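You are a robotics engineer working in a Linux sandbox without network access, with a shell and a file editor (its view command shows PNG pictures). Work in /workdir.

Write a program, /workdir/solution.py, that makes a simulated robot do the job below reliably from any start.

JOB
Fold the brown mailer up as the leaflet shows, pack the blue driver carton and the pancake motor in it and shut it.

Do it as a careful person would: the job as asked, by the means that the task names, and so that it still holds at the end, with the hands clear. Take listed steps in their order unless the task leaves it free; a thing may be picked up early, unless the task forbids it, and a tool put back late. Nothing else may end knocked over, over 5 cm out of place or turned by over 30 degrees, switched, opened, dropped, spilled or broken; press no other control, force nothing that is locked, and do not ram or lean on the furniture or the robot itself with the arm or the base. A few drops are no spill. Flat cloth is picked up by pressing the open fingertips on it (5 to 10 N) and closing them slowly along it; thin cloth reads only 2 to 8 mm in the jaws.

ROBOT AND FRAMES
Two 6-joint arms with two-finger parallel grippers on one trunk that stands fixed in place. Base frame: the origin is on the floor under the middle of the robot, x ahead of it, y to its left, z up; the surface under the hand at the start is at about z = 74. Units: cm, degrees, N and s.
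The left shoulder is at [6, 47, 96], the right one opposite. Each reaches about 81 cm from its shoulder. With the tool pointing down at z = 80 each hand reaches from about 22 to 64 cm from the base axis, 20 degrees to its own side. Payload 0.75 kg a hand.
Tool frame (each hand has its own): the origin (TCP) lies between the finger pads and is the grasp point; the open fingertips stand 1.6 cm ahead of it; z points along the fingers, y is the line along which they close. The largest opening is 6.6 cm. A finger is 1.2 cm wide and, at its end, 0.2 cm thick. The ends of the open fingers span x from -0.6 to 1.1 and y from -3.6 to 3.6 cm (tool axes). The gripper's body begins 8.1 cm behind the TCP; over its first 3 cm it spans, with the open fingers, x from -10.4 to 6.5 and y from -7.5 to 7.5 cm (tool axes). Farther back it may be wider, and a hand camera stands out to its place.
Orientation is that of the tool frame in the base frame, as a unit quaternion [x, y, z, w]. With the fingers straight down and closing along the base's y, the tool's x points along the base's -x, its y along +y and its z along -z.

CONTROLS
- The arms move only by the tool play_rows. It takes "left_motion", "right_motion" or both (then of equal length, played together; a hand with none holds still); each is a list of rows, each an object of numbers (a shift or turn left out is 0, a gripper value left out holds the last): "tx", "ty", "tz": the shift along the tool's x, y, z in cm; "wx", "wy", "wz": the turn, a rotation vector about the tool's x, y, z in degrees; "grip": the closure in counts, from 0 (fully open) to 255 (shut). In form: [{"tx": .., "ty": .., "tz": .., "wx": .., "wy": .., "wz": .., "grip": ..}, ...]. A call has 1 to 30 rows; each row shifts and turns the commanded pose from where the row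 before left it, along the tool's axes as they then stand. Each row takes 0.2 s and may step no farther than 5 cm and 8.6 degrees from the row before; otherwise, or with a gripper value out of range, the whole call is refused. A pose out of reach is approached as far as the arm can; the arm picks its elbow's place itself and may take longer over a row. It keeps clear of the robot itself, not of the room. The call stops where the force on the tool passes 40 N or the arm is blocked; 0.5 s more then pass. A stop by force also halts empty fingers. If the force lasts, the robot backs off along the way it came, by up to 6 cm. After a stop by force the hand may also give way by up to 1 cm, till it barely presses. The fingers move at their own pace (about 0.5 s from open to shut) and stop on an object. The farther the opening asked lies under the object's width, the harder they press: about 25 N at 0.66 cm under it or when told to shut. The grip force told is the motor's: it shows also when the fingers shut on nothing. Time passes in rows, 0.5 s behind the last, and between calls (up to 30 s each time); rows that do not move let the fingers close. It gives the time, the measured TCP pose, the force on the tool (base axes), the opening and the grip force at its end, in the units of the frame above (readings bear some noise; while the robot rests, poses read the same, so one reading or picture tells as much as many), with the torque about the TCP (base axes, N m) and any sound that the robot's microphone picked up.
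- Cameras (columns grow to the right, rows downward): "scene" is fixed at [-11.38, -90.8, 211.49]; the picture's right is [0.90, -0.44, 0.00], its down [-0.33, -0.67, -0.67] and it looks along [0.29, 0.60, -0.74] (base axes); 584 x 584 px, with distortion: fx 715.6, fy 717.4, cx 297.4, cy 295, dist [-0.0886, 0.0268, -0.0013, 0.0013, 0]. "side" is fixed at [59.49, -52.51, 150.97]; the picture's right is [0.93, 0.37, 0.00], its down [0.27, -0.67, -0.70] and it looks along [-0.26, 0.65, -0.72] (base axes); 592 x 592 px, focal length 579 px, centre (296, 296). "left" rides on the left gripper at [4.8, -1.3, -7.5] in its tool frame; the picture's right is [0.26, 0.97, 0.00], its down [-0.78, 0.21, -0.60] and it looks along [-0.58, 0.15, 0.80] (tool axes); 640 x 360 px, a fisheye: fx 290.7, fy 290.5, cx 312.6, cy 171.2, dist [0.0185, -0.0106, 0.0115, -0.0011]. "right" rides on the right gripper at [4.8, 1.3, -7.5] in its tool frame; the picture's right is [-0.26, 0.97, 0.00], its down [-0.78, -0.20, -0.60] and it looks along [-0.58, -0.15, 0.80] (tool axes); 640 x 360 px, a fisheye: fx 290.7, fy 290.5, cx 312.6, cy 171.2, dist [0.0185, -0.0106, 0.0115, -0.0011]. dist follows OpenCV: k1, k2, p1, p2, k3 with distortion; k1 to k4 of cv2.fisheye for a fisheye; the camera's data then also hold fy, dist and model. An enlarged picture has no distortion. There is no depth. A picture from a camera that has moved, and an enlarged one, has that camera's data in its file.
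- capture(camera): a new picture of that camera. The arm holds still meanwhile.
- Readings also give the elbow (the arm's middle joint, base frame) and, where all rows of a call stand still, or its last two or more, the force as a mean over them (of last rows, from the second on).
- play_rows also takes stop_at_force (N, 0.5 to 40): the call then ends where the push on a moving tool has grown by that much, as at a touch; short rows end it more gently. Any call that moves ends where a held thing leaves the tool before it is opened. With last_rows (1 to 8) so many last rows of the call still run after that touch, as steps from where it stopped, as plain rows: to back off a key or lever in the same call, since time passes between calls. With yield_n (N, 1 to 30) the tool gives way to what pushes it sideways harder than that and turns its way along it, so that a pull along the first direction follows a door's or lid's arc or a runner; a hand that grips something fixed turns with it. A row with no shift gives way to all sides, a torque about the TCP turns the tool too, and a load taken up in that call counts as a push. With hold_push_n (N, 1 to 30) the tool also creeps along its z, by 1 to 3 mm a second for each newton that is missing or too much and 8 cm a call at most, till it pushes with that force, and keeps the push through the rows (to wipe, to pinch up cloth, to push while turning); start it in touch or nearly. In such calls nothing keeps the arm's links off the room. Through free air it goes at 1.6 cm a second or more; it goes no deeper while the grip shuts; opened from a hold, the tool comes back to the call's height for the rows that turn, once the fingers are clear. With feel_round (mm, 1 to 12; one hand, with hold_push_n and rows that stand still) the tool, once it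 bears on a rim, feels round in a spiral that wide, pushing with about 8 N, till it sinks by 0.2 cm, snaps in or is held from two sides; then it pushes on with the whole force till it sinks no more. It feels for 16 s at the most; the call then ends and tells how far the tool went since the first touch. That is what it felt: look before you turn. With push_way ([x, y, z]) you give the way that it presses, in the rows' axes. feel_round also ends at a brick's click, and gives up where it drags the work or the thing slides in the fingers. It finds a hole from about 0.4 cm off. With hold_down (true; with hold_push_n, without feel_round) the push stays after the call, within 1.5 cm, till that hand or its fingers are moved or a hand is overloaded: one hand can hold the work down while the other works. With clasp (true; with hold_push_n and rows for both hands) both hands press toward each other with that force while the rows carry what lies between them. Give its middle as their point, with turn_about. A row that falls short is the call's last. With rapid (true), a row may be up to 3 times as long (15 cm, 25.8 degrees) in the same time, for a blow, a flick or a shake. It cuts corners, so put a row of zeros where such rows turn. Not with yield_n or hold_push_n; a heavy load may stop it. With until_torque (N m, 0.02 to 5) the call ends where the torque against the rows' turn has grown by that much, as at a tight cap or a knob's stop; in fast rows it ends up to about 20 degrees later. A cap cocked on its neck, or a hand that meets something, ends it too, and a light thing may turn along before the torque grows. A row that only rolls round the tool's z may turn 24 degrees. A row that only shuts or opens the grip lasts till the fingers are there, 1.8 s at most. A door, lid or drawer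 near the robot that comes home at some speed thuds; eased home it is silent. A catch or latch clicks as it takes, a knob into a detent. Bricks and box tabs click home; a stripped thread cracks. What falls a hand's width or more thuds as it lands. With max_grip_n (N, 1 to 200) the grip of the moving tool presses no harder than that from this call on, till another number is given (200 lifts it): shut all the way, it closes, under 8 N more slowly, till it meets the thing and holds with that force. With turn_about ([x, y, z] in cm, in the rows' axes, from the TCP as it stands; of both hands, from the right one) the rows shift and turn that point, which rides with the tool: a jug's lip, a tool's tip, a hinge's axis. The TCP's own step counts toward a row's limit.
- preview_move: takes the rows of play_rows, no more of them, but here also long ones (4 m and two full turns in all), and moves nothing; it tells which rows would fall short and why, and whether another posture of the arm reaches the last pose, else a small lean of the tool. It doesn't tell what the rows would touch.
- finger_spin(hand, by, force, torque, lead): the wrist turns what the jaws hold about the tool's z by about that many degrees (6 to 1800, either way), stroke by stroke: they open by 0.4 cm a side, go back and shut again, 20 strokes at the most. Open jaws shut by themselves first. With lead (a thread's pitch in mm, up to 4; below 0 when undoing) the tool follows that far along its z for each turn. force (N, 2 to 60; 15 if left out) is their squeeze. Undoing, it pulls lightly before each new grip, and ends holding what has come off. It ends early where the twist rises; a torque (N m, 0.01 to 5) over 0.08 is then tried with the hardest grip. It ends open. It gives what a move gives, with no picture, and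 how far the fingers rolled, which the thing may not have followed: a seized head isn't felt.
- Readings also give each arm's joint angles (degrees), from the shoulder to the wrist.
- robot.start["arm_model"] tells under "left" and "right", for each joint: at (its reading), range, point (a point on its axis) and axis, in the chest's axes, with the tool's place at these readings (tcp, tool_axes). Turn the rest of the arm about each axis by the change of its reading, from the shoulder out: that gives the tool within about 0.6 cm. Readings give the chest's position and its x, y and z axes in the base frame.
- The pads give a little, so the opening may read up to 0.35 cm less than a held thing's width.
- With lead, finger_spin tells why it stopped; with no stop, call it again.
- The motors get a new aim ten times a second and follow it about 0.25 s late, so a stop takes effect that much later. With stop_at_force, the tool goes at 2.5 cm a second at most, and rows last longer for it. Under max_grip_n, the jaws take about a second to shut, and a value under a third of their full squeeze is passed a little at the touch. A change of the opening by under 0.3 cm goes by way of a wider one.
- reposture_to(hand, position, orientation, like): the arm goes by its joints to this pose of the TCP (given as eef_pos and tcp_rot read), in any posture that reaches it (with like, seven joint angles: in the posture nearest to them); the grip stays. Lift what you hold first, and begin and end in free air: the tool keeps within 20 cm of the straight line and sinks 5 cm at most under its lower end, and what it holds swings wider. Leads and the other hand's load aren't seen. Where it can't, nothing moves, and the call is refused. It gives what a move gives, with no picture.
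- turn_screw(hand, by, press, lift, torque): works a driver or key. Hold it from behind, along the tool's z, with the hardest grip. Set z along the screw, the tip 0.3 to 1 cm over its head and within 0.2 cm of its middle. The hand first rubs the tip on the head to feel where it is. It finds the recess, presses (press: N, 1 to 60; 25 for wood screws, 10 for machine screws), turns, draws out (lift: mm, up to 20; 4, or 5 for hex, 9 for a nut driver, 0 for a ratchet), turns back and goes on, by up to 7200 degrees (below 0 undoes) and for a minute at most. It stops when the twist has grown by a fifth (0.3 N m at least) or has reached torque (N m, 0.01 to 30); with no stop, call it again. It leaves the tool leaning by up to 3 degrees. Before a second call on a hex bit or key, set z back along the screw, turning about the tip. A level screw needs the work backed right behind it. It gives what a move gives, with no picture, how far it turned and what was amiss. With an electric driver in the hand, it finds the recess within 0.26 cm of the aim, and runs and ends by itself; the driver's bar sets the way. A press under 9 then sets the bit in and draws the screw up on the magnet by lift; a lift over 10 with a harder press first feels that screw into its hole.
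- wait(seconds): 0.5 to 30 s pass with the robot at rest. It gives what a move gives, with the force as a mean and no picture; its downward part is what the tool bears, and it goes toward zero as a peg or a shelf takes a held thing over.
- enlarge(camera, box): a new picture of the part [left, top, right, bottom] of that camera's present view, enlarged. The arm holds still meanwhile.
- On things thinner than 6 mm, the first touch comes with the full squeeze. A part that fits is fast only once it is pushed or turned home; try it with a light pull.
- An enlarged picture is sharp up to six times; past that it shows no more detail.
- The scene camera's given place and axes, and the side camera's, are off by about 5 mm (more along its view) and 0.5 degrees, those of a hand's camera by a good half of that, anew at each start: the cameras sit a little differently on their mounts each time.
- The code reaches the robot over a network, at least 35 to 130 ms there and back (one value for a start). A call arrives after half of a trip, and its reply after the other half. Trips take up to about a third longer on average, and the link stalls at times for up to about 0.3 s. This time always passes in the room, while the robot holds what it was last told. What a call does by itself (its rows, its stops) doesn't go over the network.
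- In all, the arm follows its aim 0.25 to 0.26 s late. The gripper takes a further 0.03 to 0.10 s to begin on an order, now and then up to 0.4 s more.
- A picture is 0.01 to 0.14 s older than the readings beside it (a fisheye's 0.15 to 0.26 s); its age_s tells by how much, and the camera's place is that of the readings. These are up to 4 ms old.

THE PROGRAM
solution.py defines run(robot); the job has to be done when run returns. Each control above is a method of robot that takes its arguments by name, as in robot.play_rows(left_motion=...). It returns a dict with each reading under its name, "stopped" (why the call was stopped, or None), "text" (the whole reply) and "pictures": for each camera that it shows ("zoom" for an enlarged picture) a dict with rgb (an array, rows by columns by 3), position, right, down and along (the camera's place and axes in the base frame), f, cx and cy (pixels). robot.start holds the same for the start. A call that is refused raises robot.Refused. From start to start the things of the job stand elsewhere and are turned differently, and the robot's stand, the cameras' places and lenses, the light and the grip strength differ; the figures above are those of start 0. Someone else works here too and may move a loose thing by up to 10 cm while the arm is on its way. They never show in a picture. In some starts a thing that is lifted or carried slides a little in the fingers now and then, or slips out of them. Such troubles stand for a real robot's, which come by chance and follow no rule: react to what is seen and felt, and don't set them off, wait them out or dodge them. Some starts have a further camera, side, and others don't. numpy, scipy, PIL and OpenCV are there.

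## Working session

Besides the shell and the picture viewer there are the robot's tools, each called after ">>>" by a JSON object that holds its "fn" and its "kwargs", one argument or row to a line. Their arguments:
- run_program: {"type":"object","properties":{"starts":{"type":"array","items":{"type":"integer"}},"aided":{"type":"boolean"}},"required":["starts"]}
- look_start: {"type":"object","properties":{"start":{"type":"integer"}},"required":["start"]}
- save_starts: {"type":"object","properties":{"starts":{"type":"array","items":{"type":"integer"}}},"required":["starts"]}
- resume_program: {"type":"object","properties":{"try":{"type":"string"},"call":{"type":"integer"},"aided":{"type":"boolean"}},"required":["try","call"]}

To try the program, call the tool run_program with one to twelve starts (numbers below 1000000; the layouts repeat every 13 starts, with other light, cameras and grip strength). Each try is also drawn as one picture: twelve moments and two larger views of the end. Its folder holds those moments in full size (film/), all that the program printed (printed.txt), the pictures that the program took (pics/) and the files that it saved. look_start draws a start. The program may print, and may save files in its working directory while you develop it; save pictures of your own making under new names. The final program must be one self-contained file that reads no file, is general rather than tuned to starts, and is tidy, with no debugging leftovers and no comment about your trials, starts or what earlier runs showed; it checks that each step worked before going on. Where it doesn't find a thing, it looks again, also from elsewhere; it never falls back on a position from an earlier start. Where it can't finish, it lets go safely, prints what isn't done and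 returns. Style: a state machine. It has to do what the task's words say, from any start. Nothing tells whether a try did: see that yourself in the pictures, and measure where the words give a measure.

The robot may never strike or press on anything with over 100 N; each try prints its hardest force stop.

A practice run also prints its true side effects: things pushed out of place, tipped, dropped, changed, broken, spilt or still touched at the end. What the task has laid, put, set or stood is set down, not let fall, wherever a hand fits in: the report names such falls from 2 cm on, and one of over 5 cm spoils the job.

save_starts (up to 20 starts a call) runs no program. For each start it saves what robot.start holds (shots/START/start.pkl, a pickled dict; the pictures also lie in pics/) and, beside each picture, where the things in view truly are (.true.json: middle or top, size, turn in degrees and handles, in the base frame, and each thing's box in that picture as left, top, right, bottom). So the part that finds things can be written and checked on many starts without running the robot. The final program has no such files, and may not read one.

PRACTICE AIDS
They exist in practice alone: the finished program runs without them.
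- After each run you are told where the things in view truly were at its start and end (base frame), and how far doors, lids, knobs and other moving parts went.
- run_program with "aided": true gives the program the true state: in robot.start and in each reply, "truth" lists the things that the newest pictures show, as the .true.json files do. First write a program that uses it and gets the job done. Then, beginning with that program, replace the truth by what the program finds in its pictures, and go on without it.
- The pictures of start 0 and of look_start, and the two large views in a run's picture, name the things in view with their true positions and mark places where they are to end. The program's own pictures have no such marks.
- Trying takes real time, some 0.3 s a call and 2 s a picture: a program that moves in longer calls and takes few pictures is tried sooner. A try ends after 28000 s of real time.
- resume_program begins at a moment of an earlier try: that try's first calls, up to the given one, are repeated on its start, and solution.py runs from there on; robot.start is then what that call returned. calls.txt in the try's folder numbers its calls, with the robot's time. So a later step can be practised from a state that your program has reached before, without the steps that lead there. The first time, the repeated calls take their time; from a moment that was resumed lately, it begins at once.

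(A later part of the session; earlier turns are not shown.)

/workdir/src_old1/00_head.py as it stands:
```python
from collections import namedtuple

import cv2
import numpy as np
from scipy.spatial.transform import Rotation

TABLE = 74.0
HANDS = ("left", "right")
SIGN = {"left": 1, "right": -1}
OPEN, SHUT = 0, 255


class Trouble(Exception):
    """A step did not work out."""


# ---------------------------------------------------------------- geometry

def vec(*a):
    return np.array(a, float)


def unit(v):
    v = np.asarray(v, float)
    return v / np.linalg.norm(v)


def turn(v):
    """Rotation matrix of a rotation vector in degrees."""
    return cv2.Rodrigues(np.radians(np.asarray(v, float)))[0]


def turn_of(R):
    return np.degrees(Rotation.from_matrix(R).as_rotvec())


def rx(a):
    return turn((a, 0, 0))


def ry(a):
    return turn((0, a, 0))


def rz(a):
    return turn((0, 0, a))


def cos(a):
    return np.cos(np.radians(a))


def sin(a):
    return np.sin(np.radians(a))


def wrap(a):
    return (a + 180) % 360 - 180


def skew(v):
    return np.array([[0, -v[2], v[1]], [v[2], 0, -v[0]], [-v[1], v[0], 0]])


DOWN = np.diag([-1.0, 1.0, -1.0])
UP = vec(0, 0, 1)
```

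```bash
cd /workdir && for s in 0 4 8; do echo "=== $s"; cut -c1-210 runs/092_start$s/out.txt | tail -n +7 | grep -v -E "gap|hover|started|at edge|pressed"; done
```

```text
=== 0
--- moving the driver carton aside 1
[52 81s 140r] LOOK1 [34.13 14.24 -3.05] d[ 0.    0.01 -0.03] err[ 0.    0.01 -0.03] fit 535/623/20 
--- placing the blank 1
[57 99s] dragged [-1.16  0.42  0.  ] [-0.18  0.59  0.  ] | l e=[1.18 0.12 0.13] F=[ 4  4 14] | r e=[-0.09  0.59 -0.  ] F=[-11  -8   9]
astray ['right'] [array([-0.11,  0.24, -0.6 ])]
[64 110s 196r] LOOK2 [35.21  8.57 22.71] d[ 0.41  0.57 -1.29] err[0.08 0.03 0.73] fit 538/626/24 
--- creasing the back wall 1
astray ['right'] [array([0.19, 0.24, 0.53])]
[75 139s] top | l e=[-0.02 -0.02  0.14] F=[ 8  1 -1]
[82 149s 257r] LOOK3 [35.21  8.56 22.68] d[ 0.   -0.01 -0.03] err[0.09 0.03 0.7 ] fit 452/593/26 B=7 lid=-0
--- deepening the back wall's crease 1
[96 184s 300r] LOOK4 [35.22  8.58 22.68] d[ 0.01  0.01 -0.  ] err[0.1  0.04 0.7 ] fit 476/620/30 B=19 lid=0
--- raising the front wall 1
[100 195s] under [-10.57   7.07   0.21] | l e=[0.07 0.02 0.16] F=[-6  6 14] | r e=[-0.   -0.08 -0.03] F=[ -5 -10   3]
[107 215s] bent [-1.46  7.02  2.07] | l e=[ 0.09 -0.22  0.3 ] F=[-3  6 22] | r e=[-0.14 -0.11 -0.34] F=[-9 -8 12]
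[114 227s 368r] LOOK5 [35.74  8.46 23.12] d[ 0.52 -0.11  0.44] err[-0.08  0.03  0.14] fit 433/683/31 F=112(+20) B=-0(-15) Lfe=1(+38) Rfe=-0(+36)
OVERRIDE [35.82  8.44 22.98] t14 Lfe=-37 Rfe=-36 F=92 B=14
would not fit [191.82 717.81 218.45]
would not fit [191.82 717.81 218.45]
--- raising the back wall 1
astray ['right'] [array([-0.27, -0.45, -0.64])]
astray ['right'] [array([0.53, 0.31, 0.35])]
astray ['right'] [array([0.5 , 0.3 , 0.32])]
[131 275s] over | l e=[ 0.05  0.05 -0.13] F=[-2  3  3] | r e=[ 0.1  -0.    0.04] F=[ 0  0 17]
[136 284s 458r] LOOK6 [35.71  8.36 23.11] d[-0.12 -0.08  0.13] err[0.18 0.02 0.13] fit 434/660/426 F=91 B=78 lid=5
would not fit [433.96 660.06 425.78]
would not fit [433.96 660.06 425.78]
--- setting the back wall 1
[141 306s] over [1.84 2.21 3.26] | l e=[0.49 0.45 0.45] F=[ 4  0 11] | r e=[ 0.1  -0.01  0.04] F=[ 1  0 18]
[150 322s 525r] LOOK7 [35.6   8.27 22.95] d[-0.11 -0.09 -0.16] err[ 0.07  0.03 -0.03] fit 404/775/209 F=91 B=67 lid=18(+13) Lfe=-37 Lbe=1(+9) Rfe=-35 Rbe=7(+16)
OVERRIDE [35.52  8.24 22.98] t0 lid=4 Lfe=-37 Rfe=-36 Lbe=-9 Rbe=-9
would not fit [388.43 811.12 255.92]
would not fit [388.43 811.12 255.92]
--- setting the back wall 2
[158 354s] over [1.88 2.19 3.16] | l e=[0.53 0.45 0.35] F=[ 5  1 10] | r e=[-0.08  0.02  0.03] F=[-8 -6 23]
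[167 369s 590r] LOOK8 [35.61  8.31 23.26] d[0.09 0.07 0.28] err[ 0.09 -0.03  0.28] fit 415/792/241 F=91 B=68 lid=18(+13) Lfe=-36 Lbe=-5(+7) Rfe=-35 Rbe=5(+17)
OVERRIDE [35.52  8.34 22.98] t0 lid=4 Lfe=-37 Rfe=-36 Lbe=-12 Rbe=-12
would not fit [401.06 817.6  272.79]
would not fit [401.06 817.6  272.79]
--- setting the back wall 3
[175 401s] over [1.74 2.18 3.13] | l e=[0.41 0.39 0.32] F=[ 4  2 12] | r e=[0.1  0.07 0.03] F=[-2 -4 22]
[184 416s 667r] LOOK9 [35.61  8.37 23.47] d[0.08 0.03 0.49] err[0.08 0.03 0.49] fit 418/819/254 F=91 B=67 lid=19(+15) Lfe=-36 Lbe=-8(+5) Rfe=-35 Rbe=-17(-3)
OVERRIDE [35.52  8.34 22.98] t0 lid=4 Lfe=-37 Rfe=-36 Lbe=-14 Rbe=-14
would not fit [388.23 811.95 301.4 ]
would not fit [388.23 811.95 301.4 ]
--- setting the back wall 4
[192 449s] over [1.75 2.21 3.18] | l e=[0.41 0.42 0.37] F=[ 7 -1 10] | r e=[0.05 0.09 0.04] F=[ 0  0 20]
[201 464s 737r] LOOK10 [35.58  8.32 23.53] d[ 0.06 -0.02  0.55] err[ 0.16 -0.02  0.55] fit 423/822/246 F=91 B=66 lid=19(+15) Lfe=-36 Lbe=-7(+7) Rfe=-35 Rbe=-16(-3)
OVERRIDE [35.42  8.34 22.98] t0 lid=4 Lfe=-37 Rfe=-36 Lbe=-14 Rbe=-14
would not fit [376.23 817.55 288.53]
would not fit [376.23 817.55 288.53]
--- setting the back wall 5
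GAVE UP setting the back wall 463.9 737
=== 4
[42 63s 125r] LOOK1 [ 34.26  13.79 -24.74] d[-0.01  0.05  0.04] err[-0.01  0.05  0.04] fit 445/569/62 
--- placing the blank 1
[47 85s] dragged [-1.16  0.42  0.  ] [-0.24  0.46  0.  ] | l e=[1.18 0.12 0.13] F=[7 3 9] | r e=[ 0.03  0.51 -0.04] F=[-12  -9   9]
astray ['right'] [array([-0.04,  0.29, -0.81])]
[54 96s 185r] LOOK2 [35.05  8.25 22.29] d[ 0.25  0.25 -1.71] err[0.06 0.01 0.08] fit 499/639/26 
--- creasing the back wall 1
[64 124s] top | l e=[ 0.02  0.07 -0.03] F=[12 -2 -1]
[71 134s 244r] LOOK3 [35.02  8.19 22.35] d[-0.03 -0.06  0.06] err[0.03 0.05 0.14] fit 420/617/25 B=7 lid=0
--- deepening the back wall's crease 1
[85 169s 290r] LOOK4 [35.05  8.27 22.35] d[ 0.04  0.08 -0.01] err[-0.04  0.03  0.13] fit 408/611/26 B=19 lid=1
--- raising the front wall 1
[89 180s] under [-10.56   7.     0.25] | l e=[-0.08  0.1   0.19] F=[-6  4 16] | r e=[-0.02 -0.02  0.  ] F=[-4 -8  3]
[96 200s] bent [-1.48  7.01  2.06] | l e=[ 0.1  -0.22  0.34] F=[-2  5 23] | r e=[-0.17 -0.11 -0.34] F=[-9 -7 11]
[103 211s 361r] LOOK5 [35.53  8.07 22.71] d[ 0.47 -0.2   0.36] err[-0.07  0.03 -0.5 ] fit 472/744/10 F=110(+19) B=-1(-15) Lfe=0(+35) Rfe=-0(+35)
OVERRIDE [35.59  8.04 23.21] t14 Rfe=-35 Lfe=-35 F=91 B=15
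would not fit [183.45 733.33 282.22]
would not fit [183.45 733.33 282.22]
--- raising the back wall 1
[117 256s] over | l e=[-0.02 -0.1  -0.06] F=[-2  3  2] | r e=[-0.03  0.04 -0.02] F=[-3 -2 19]
[122 265s 447r] LOOK6 [35.46  8.07 22.71] d[-0.13  0.03 -0.51] err[-0.03  0.13 -0.51] fit 426/676/433 F=90 B=77 lid=6
would not fit [426.44 675.83 433.07]
would not fit [426.44 675.83 433.07]
--- setting the back wall 1
[127 288s] over [2.03 2.16 3.28] | l e=[0.68 0.47 0.47] F=[ 5  1 10] | r e=[-0.01  0.04 -0.03] F=[-2 -1 19]
[136 303s 522r] LOOK7 [35.46  8.04 22.77] d[-0.01 -0.03  0.07] err[-0.04  0.1  -0.44] fit 676/877/11 F=90 B=86 lid=5 Lfe=-34 Lbe=-9 Rfe=-34 Rbe=-10
--- turning the mailer square 1
[141 325s] dragged [-0.18 -0.18  0.  ] [-0.94  1.5   0.  ] | l e=[0.17 0.18 0.17] F=[-5  5  9] | r e=[ 0.87  1.59 -0.06] F=[9 6 9]
astray ['right'] [array([-0.39,  0.24, -0.73])]
[149 337s 589r] LOOK8 [34.9   1.33  1.92] d[-0.1   1.33  1.92] err[-0.01  0.09 -0.29] fit 618/797/74 F=90 B=83
--- turning the mailer square 2
[153 350s] dragged [ 0.02 -0.04  0.  ] [-0.65  1.2   0.  ] | l e=[-0.01  0.04  0.15] F=[-9  8 13] | r e=[ 0.61  1.15 -0.04] F=[6 3 9]
astray ['right'] [array([-0.26,  0.32, -0.8 ])]
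[161 361s 631r] LOOK9 [35.09  0.82  0.64] d[0.09 0.82 0.64] err[-0.03  0.08  0.43] fit 621/806/75 F=89 B=83
[170 378s 659r] LOOK10 [35.19  0.98  0.69] d[0.1  0.16 0.05] err[0.07 0.04 0.47] fit 372/494/89 F=90 B=83
would not fit [371.58 494.45  88.84]
would not fit [371.58 494.45  88.84]
--- folding the left ears 1
astray ['left'] [array([-1.27, -0.1 ,  0.14])]
[175 396s] bent | l e=[1.47 0.36 0.08] F=[ 5 -3 -6] | r e=[ 0.6  -0.15  0.11] F=[ 0 -2 19]
astray ['left'] [array([ 1.01,  0.44, -0.01])]
[181 413s] bent | l e=[0.42 0.14 0.09] F=[-4  3  3] | r e=[ 0.59 -0.14  0.1 ] F=[ 0 -2 20]
[187 419s 730r] LOOK11 [36.1   0.47 -4.97] d[ 0.91 -0.5  -5.65] err[-0.02  0.03 -0.18] fit 342/452/100 F=81 B=82 Lfe=81 Lbe=-9
would not fit [342.37 451.6   99.58]
would not fit [342.37 451.6   99.58]
--- folding the left ears 2
[191 438s] bent | l e=[0.33 0.2  0.11] F=[-4  4  3] | r e=[ 0.58 -0.12  0.1 ] F=[ 0 -2 20]
[197 444s 773r] LOOK12 [36.11  0.49 -4.95] d[0.01 0.01 0.02] err[-0.01  0.04 -0.16] fit 357/470/100 F=80 B=77 Lfe=81 Lbe=84(-2)
would not fit [357.09 469.77 100.21]
would not fit [357.09 469.77 100.21]
[208 471s 808r] LOOK13 [36.3   0.14 -4.88] d[ 0.19 -0.34  0.06] err[-0.02  0.   -0.1 ] fit 393/470/50 F=80 B=77
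--- folding the right ears 1
astray ['right'] [array([-0.71,  0.1 ,  0.38])]
astray ['right'] [array([-0.6 ,  0.34,  0.31])]
[214 491s] bent | l e=[0.61 0.07 0.4 ] F=[-1  5 23] | r e=[ 1.04 -0.73 -0.85] F=[ 0 -2  4]
astray ['right'] [array([ 0.8 , -0.55, -0.27])]
[220 508s] bent | l e=[0.61 0.05 0.41] F=[-1  3 23] | r e=[ 0.33 -0.11 -0.11] F=[-3 -2  5]
[226 514s 874r] LOOK14 [37.38  0.58  1.1 ] d[1.08 0.43 5.98] err[ 0.06  0.03 -0.12] fit 377/462/80 F=76 B=77 Rfe=88 Rbe=-9
would not fit [377.14 462.16  80.43]
would not fit [377.14 462.16  80.43]
--- folding the right ears 2
[230 533s] bent | l e=[0.61 0.04 0.4 ] F=[-1  4 22] | r e=[ 0.24 -0.03  0.  ] F=[-5 -3  4]
[236 539s 914r] LOOK15 [37.38  0.54  1.11] d[ 0.   -0.03  0.02] err[ 0.07 -0.   -0.1 ] fit 391/470/76 F=76 B=73 Rfe=88 Rbe=86(-2)
would not fit [391.07 470.25  76.28]
would not fit [391.07 470.25  76.28]
--- creasing the right flap 1
[242 564s] top | r e=[-0.03  0.02  0.11] F=[-2 -8  3]
[248 572s 966r] LOOK16 [37.38  0.58  1.17] d[-0.    0.04  0.06] err[-0.03  0.03 -0.04] fit 397/478/77 Ri=22
would not fit [397.36 478.14  76.91]
would not fit [397.36 478.14  76.91]
--- squaring the front wall for the right one 1
--- squaring the back wall for the right one 1
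[263 601s 1021r] LOOK17 [37.4   0.56  1.2 ] d[ 0.02 -0.02  0.02] err[-0.02  0.01 -0.02] fit 405/484/48 F=90(-2) B=87
--- rolling the right wall 1
[267 616s] up [37.42  0.55  1.21] t0 Rt=15 Ro=90 Ri=53 Rbe=91 Lfe=82 Rfe=91 F=92 Lbe=86 B=87 | l e=[0.63 0.03 0.39] F=[ 0  1 22] | r e=[ 0.24 -0.22  0.3 ] F=[-2 -3 13]
[271 628s] rolled [37.32  0.25  1.21] t0 Rt=53 Ri=124 Ro=90 Rbe=90 Rfe=90 F=91 B=86 lid=5 Lfe=82 Lbe=86 | l e=[ 0.53 -0.02  0.35] F=[-4 12 20] | r e=[-0.2  -0.31 -0.63] F=[-2 -6  2]
[274 636s] seated | l e=[ 0.17 -0.36  0.34] F=[-2  9 18] | r e=[-0.26 -0.08 -0.16] F=[-7 -7 30]
[281 652s 1115r] LOOK18 [37.4  -0.35  2.1 ] d[-0.   -0.91  0.91] err[-0.02  0.   -0.11] fit 635/856/50 F=90 B=86 Lfe=79(+6) Ro=58(+6) Rt=24(-14) Ri=105(+33)
OVERRIDE [37.42 -0.35  2.21] t0 Ri=72 Rt=38 lid=5 Rfe=89 Lfe=73 Ro=52 Rbe=88 Lbe=86
[290 670s 1142r] LOOK19 [37.55 -0.64  2.11] d[ 0.13 -0.29 -0.11] err[ 0.03  0.01 -0.11] fit 422/491/41 F=92 B=85
--- rolling the right wall 2
[294 686s] up [37.52 -0.65  2.21] t0 Rt=38 Ro=87 Rbe=89 Ri=72 Rfe=89 F=91 Lfe=73 Lbe=86 B=85 | l e=[ 0.01 -0.17  0.39] F=[-3  6 25] | r e=[ 0.01 -0.41 -0.45] F=[1 0 3]
STOP 296 stopped in row 18 (left hand): the force on the tool passed its limit at 40 N (the readings are from after the stop); the commanded pose is now the me
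side_walls: stopped in row 18 (left hand): the force on the tool passed its limit at 40 N (the readings are from after the stop)
GAVE UP strict 693.1 1174
=== 8
[44 70s 131r] LOOK1 [36.85 10.58 20.75] d[ 0.02  0.01 -0.02] err[ 0.02  0.01 -0.02] fit 610/693/9 
--- placing the blank 1
[48 82s] dragged [-1.1   0.33  0.  ] [-1.34  0.66  0.  ] | l e=[1.09 0.17 0.08] F=[4 6 9] | r e=[0.9  1.09 0.03] F=[10  8  9]
astray ['right'] [array([-0.18,  0.29, -0.64])]
[55 94s 167r] LOOK2 [35.22  8.7  23.15] d[ 0.42  0.7  -0.85] err[ 0.06 -0.06 -0.63] fit 608/692/9 
--- creasing the back wall 1
[65 122s] top | l e=[ 0.07  0.02 -0.07] F=[10  1 -2]
[72 131s 231r] LOOK3 [35.17  8.57 23.35] d[-0.05 -0.13  0.21] err[ 0.01  0.02 -0.42] fit 524/660/8 B=6 lid=-0
--- deepening the back wall's crease 1
[86 166s 273r] LOOK4 [35.21  8.66 23.29] d[ 0.04  0.09 -0.06] err[ 0.05  0.01 -0.49] fit 519/665/10 B=18 lid=1
--- raising the front wall 1
[90 177s] under [-10.51   7.     0.26] | l e=[-0.05  0.04  0.06] F=[-2  1 13] | r e=[0.03 0.02 0.01] F=[-4 -8  4]
STOP 96 stopped in row 20 (left hand): the force on the tool passed its limit at 40 N (the readings are from after the stop); the commanded pose is now the me
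front_wall: stopped in row 20 (left hand): the force on the tool passed its limit at 40 N (the readings are from after the stop)
GAVE UP strict 190.8 303
```

```bash
cd /workdir && ls && wc -l src/* dev/* && cat src/00_head.py src/10_arm.py
```

```text
dev
pics
runs
shots
solution.py
src
src_old1
start0
      71 src/00_head.py
     250 src/10_arm.py
      73 src/20_mailer.py
     327 src/30_sight.py
     194 src/35_eyes.py
     471 src/40_job.py
     251 src/45_plan.py
      84 dev/L.py
       4 dev/L2.py
       3 dev/b.sh
      22 dev/c1.py
      13 dev/c2.py
      12 dev/c3.py
      19 dev/c4.py
   59241 dev/cal_all.pkl
       1 dev/calfix.py
      29 dev/cam.py
      81 dev/dbg.py
      15 dev/e1.py
      26 dev/e10.py
      39 dev/e11.py
      15 dev/e2.py
      21 dev/e3.py
      19 dev/e4.py
      15 dev/e5.py
      15 dev/e6.py
      28 dev/e7.py
      12 dev/e8.py
      23 dev/e9.py
      57 dev/geo.py
      24 dev/kin.py
      60 dev/lib0.py
     115 dev/lib1.py
      10 dev/m.py
      61 dev/mock.py
      58 dev/model.py
       2 dev/o.sh
      11 dev/ov.py
       7 dev/pre.py
      14 dev/proj.py
      16 dev/r.py
       6 dev/res.py
      14 dev/s1.py
      14 dev/s2.py
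      13 dev/s3.py
      22 dev/s4.py
      45 dev/t1.py
      28 dev/t2.py
      22 dev/t3.py
      25 dev/t4.py
      19 dev/t5.py
      17 dev/v.py
      32 dev/x1.py
   62066 total
import re
from collections import Counter, namedtuple

import cv2
import numpy as np
from scipy.spatial.transform import Rotation

TABLE = 74.0
HANDS = ("left", "right")
SIGN = {"left": 1, "right": -1}
OPEN, SHUT = 0, 255


class Trouble(Exception):
    """A step did not work out."""


class GiveUp(Exception):
    """A step has been tried too often."""


# ---------------------------------------------------------------- geometry

def vec(*a):
    return np.array(a, float)


def unit(v):
    v = np.asarray(v, float)
    return v / np.linalg.norm(v)


def turn(v):
    """Rotation matrix of a rotation vector in degrees."""
    return cv2.Rodrigues(np.radians(np.asarray(v, float)))[0]


def turn_of(R):
    return np.degrees(Rotation.from_matrix(R).as_rotvec())


def rx(a):
    return turn((a, 0, 0))


def ry(a):
    return turn((0, a, 0))


def rz(a):
    return turn((0, 0, a))


def cos(a):
    return np.cos(np.radians(a))


def sin(a):
    return np.sin(np.radians(a))


def wrap(a):
    return (a + 180) % 360 - 180


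def skew(v):
    return np.array([[0, -v[2], v[1]], [v[2], 0, -v[0]], [-v[1], v[0], 0]])


DOWN = np.diag([-1.0, 1.0, -1.0])
UP = vec(0, 0, 1)


# ---------------------------------------------------------------- the arms

UPPER_ARM, FOREARM, HAND, KINK = 30.594, 30.0, 20.0, 11.31
FINGER_END = 1.6
SOFTNESS = vec(0.7, 0.2, 0.22, 1.2, 0.5, 3.0)  # degrees for each N m
LIMITS = np.array([[-175, -104, 2, -175, -105, -175], [175, 70, 178, 175, 126, 175]], float)


def shoulder(hand):
    return vec(6, 47 * SIGN[hand], 96)


def links(hand, q):
    """TCP pose, joint axes and points on these axes for joint angles q."""
    m = -SIGN[hand]
    waist = rz(m * q[0])
    fore = waist @ ry(q[1] + q[2])
    rolled = fore @ rz(m * q[3])
    R = rolled @ ry(q[4]) @ rz(m * q[5])
    top = shoulder(hand)
    elbow = top + UPPER_ARM * waist @ vec(sin(q[1] + KINK), 0, cos(q[1] + KINK))
    wrist = elbow + FOREARM * fore[:, 2]
    axes = np.array([m * UP, waist[:, 1], waist[:, 1], m * fore[:, 2], rolled[:, 1], m * R[:, 2]])
    return wrist + HAND * R[:, 2], R, axes, np.array([top, top, elbow, wrist, wrist, wrist])


def forward(hand, q):
    return links(hand, q)[:2]


def inverse(hand, p, R, near=None):
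    m = -SIGN[hand]
    w = p - HAND * R[:, 2] - shoulder(hand)
    heading = np.degrees(np.arctan2(w[1], w[0]))
    bend = np.arccos(np.clip((w @ w - UPPER_ARM ** 2 - FOREARM ** 2) / (2 * UPPER_ARM * FOREARM), -1, 1))
    lean = np.arctan2(np.hypot(w[0], w[1]), w[2]) - np.arctan2(FOREARM * np.sin(bend), UPPER_ARM + FOREARM * np.cos(bend))
    lean, bend = np.degrees(lean) - KINK, np.degrees(bend) + KINK
    M = (rz(heading) @ ry(lean + bend)).T @ R
    a, b, c = np.degrees([np.arctan2(M[1, 2], M[0, 2]), np.arccos(np.clip(M[2, 2], -1, 1)), np.arctan2(M[2, 1], -M[2, 0])])
    if near is None:
        return vec(m * heading, lean, bend, m * a, b, m * c)
    both = [vec(m * heading, lean, bend, m * (a + k), s * b, m * (c + k)) for k, s in ((0, 1), (180, -1))]
    for q in both:
        q[[3, 5]] = near[[3, 5]] + wrap(q[[3, 5]] - near[[3, 5]])
    return min(both, key=lambda q: np.abs(q - near).sum())


def jacobian(hand, q):
    """TCP shift (cm) and turn (degrees) per degree of each joint."""
    p, _, axes, points = links(hand, q)
    return np.vstack([np.radians(np.cross(axes, p - points)).T, axes.T])


def weight(hand, q):
    """Rough torque of gravity on each joint, in N m."""
    _, R, axes, pts = links(hand, q)
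    masses = ((0.8, 0.25 * pts[0] + 0.75 * pts[2], 2), (0.9, (pts[2] + pts[3]) / 2, 3), (1.0, pts[3] + 8 * R[:, 2], 5))
    torque = np.zeros(6)
    for kg, at, n in masses:
        torque[:n] -= 0.0981 * kg * np.cross(axes[:n], at - pts[:n])[:, 2]
    return torque


def true_pose(hand, q, cal):
    """Where the tool really is for joint readings q. cal: joint offsets, camera mount, flex, base."""
    p, R = forward(hand, q + joint_error(hand, q, cal))
    Q = turn(cal[18:21])
    return shoulder(hand) + Q @ (p - shoulder(hand)) + cal[15:18], Q @ R


def joint_error(hand, q, cal):
    return cal[:6] + weight(hand, q) * vec(0, cal[12], cal[13], cal[14], cal[14], 0)


Way = namedtuple("Way", "p R grip push", defaults=(None, np.zeros(3)))


class Arm:
    """One arm: its calibration, and a learnt model of how its soft joints trail their command."""

    def __init__(self, hand, reading):
        self.hand = hand
        self.cal = np.zeros(21)
        self.read(reading)
        self.lag = vec(0.1, 0.17, 0.23, 0.21, 0.27, 0.1, 0.08, 0.055, 0.14, 0.065, 0.45)
        self.cov = np.diag(np.r_[np.zeros(6), np.full(6, 0.06), 0.015, 0.02, 0.02, 0.03, 0.2] ** 2)
        self.way = np.zeros(6)
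        self.run = np.zeros(6)
        self.restart(forward(hand, self.q - self.trail(self.q) @ self.lag), 0.5)

    def read(self, reading):
        self.tcp = vec(*reading[self.hand + "_eef_pos"]), Rotation.from_quat(reading[self.hand + "_tcp_rot"]).as_matrix()
        self.q = inverse(self.hand, *self.tcp, vec(*reading[self.hand + "_joint angles"])[[0, 1, 3, 4, 5, 6]])
        self.gap = reading[self.hand + "_finger_gap"]
        self.force = vec(*reading[self.hand + "_wrist_force"])

    @property
    def pose(self):
        return true_pose(self.hand, self.q, self.cal)

    @property
    def goal(self):
        return Way(*true_pose(self.hand, self.q_goal, self.cal), None, self.push)

    def restart(self, command, doubt):
        """Take up a commanded pose that is known only to within doubt."""
        self.command, self.q_goal, self.push = command, self.q, np.zeros(3)
        self.cov[:6] = 0
        self.cov[:, :6] = 0
        self.cov[:6, :6] = np.eye(6) * doubt ** 2
        self.run[:] = 0

    def joints(self, p, R, near=None):
        """The joint readings at which the tool really has this pose."""
        Q, top = turn(self.cal[18:21]), shoulder(self.hand)
        q = inverse(self.hand, top + Q.T @ (p - self.cal[15:18] - top), Q.T @ R, near)
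        return q - joint_error(self.hand, q, self.cal)

    def trail(self, q):
        """Joint lag as a linear function of self.lag: friction, its growth with load, and sag."""
        g = weight(self.hand, q)
        M = np.zeros((6, 11))
        M[:, :6] = -np.diag(self.way)
        M[1, 6], M[2, 7] = -self.way[1] * abs(g[1]), -self.way[2] * abs(g[2])
        M[1, 8], M[2, 9], M[3, 10], M[4, 10] = g[1:5]
        return M

    def row(self, q, push):
        """The row that brings the joints to q in spite of their lag, pushing with this force at the fingertips."""
        step = q - self.q_goal
        self.way = np.clip(self.way + step / 0.08, -1, 1)
        self.run = np.where(step * self.run < 0, 0, self.run) + step
        self.q_goal, self.push = q, push
        p, R, axes, points = links(self.hand, q)
        wind_up = SOFTNESS * (np.cross(axes, p + FINGER_END * R[:, 2] - points) @ push) / 100
        (p0, R0), (p1, R1) = self.command, forward(self.hand, q - self.trail(q) @ self.lag + wind_up)
        shift, spin = R0.T @ (p1 - p0), turn_of(R0.T @ R1)
        shift, spin = shift / max(1, np.linalg.norm(shift) / 4.95), spin / max(1, np.linalg.norm(spin) / 8.5)
        self.command = p0 + R0 @ shift, R0 @ turn(spin)
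        carry = np.eye(17)
        carry[:3, 3:6] = -np.radians(skew(R0 @ shift))
        self.cov = carry @ self.cov @ carry.T
        return dict(zip(("tx", "ty", "tz", "wx", "wy", "wz"), map(float, np.r_[shift, spin])))

    def learn(self):
        """Kalman update of the commanded pose and the lag from a reading taken in free air."""
        q = inverse(self.hand, *self.command, self.q)
        M, J = self.trail(q), jacobian(self.hand, self.q)
        p, R = forward(self.hand, q + M @ self.lag)
        miss = np.r_[self.tcp[0] - p, turn_of(self.tcp[1] @ R.T)]
        if np.linalg.norm(miss[:3]) > 0.8:
            self.cov[:6, :6] += np.eye(6) * (miss @ miss)
        H = np.hstack([np.eye(6), J @ M])
        spread = np.where(np.abs(self.run) > 0.3, 0.14, 0.4)
        noise = J @ np.diag(spread ** 2) @ J.T + np.diag(vec(0.02, 0.02, 0.02, 0.08, 0.08, 0.08) ** 2)
        self.cov[:6, :6] += np.eye(6) * 0.02 ** 2
        K = self.cov @ H.T @ np.linalg.inv(H @ self.cov @ H.T + noise)
        x = K @ miss
        self.cov = (np.eye(17) - K @ H) @ self.cov
        self.command = self.command[0] + x[:3], turn(x[3:6]) @ self.command[1]
        self.lag = self.lag + x[6:]

    def leg(self, q, push, end, swing):
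        """The joints along the way from q to end, as a function of the share gone, and that way's size."""
        p, R = true_pose(self.hand, q, self.cal)
        shift, spin = end.p - p, turn_of(R.T @ end.R)
        if swing:
            step = self.joints(end.p, end.R) - q

            def along(s, near=None):
                now = q + s * step
                for _ in range(4):
                    now[:3] += np.linalg.solve(jacobian(self.hand, now)[:3, :3], p + s * shift - true_pose(self.hand, now, self.cal)[0])
                return now, push + s * (end.push - push)

            turns = [forward(self.hand, along(s)[0])[1] for s in np.linspace(0, 1, 6)]
            rate = 5 * max(np.linalg.norm(turn_of(a.T @ b)) for a, b in zip(turns, turns[1:]))
            return along, (np.linalg.norm(shift), max(rate, np.abs(step).max() / 1.5))
        size = max(np.linalg.norm(shift), np.linalg.norm(end.push - push) / 10), np.linalg.norm(spin)
        return lambda s, near: (self.joints(p + s * shift, R @ turn(s * spin), near), push + s * (end.push - push)), size


class Rig:
    """Both arms, moved through waypoints given as true poses."""

    def __init__(self, robot):
        self.robot = robot
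        self.arms = {hand: Arm(hand, robot.start) for hand in HANDS}
        self.heard = ""

    def call(self, name, **arguments):
        reply = getattr(self.robot, name)(**arguments)
        if "left_eef_pos" in reply:
            for arm in self.arms.values():
                arm.read(reply)
        self.heard += " ".join(line for line in reply["text"].split("\n") if "click" in line)
        return reply

    def move(self, paths, speed=3.0, free=False, swing=False, rest=0, carrying=False, **options):
        """Play waypoint lists, in step for both hands.

        speed is in cm a row. free: it ends in the air, so the lag can be learnt. swing: the wrist turns by its joints.
        """
        paths = {hand: path if isinstance(path, list) else [path] for hand, path in paths.items()}
        tracks = {hand: [(self.arms[hand].q_goal, self.arms[hand].push, None)] for hand in paths}
        count = max(map(len, paths.values()))
        for i in range(count):
            ends = {hand: path[min(i, len(path) - 1)] for hand, path in paths.items()}
            legs = {hand: self.arms[hand].leg(*tracks[hand][-1][:2], end, swing) for hand, end in ends.items()}
            length = max(max(cm / speed, degrees / min(7, 2 + 3 * speed)) for _, (cm, degrees) in legs.values())
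            shares = list(np.linspace(0, 1, max(1, int(np.ceil(length))) + 1)[1:])
            if free and i == count - 1 and speed > 1 and length > 0.5:
                shares[-1:] = [1 - k / len(shares) for k in (0.35, 0.12, 0)]
            for hand, (along, _) in legs.items():
                for s in shares:
                    tracks[hand].append(along(s, tracks[hand][-1][0]) + (ends[hand].grip,))
        self.play({hand: track[1:] + track[-1:] * rest for hand, track in tracks.items()}, carrying, options)
        for hand in paths:
            if "hold_push_n" in options:
                self.arms[hand].cov[:3, :3] += np.eye(3)
        for attempt in range(3 * free):
            for hand in paths:
                self.arms[hand].learn()
            astray = [hand for hand in paths if np.linalg.norm(self.arms[hand].pose[0] - self.arms[hand].goal.p) > 0.5]
            if not astray or attempt == 2:
                break
            print("astray", astray, [self.arms[hand].pose[0] - self.arms[hand].goal.p for hand in astray])  #D
            self.play({hand: tracks[hand][-1:] * 2 for hand in astray}, carrying, options)

    def play(self, tracks, carrying, options):
        """Send the steps of a move. Card that slides in the fingers stops a call too; then the rest is sent again."""
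        done, total = 0, len(next(iter(tracks.values())))
        while done < total:
            motion = {hand + "_motion": [dict(self.arms[hand].row(q, push), **({} if grip is None else {"grip": int(grip)}))
                                         for q, push, grip in track[done:done + 30]] for hand, track in tracks.items()}
            reply = self.call("play_rows", **motion, **options)
            if reply["stopped"]:
                for arm in self.arms.values():
                    arm.restart(arm.tcp, 1.0)
                row = re.search(r"row (\d+)", reply["stopped"])
                if carrying or not row or "left the tool" not in reply["stopped"]:
                    raise Trouble(reply["stopped"].split(";")[0])
                done += int(row[1])
            else:
                done += 30
            for hand in tracks:
                if f"{hand} hand out of reach" in reply["text"]:
                    self.arms[hand].cov[:6, :6] += np.eye(6)
```

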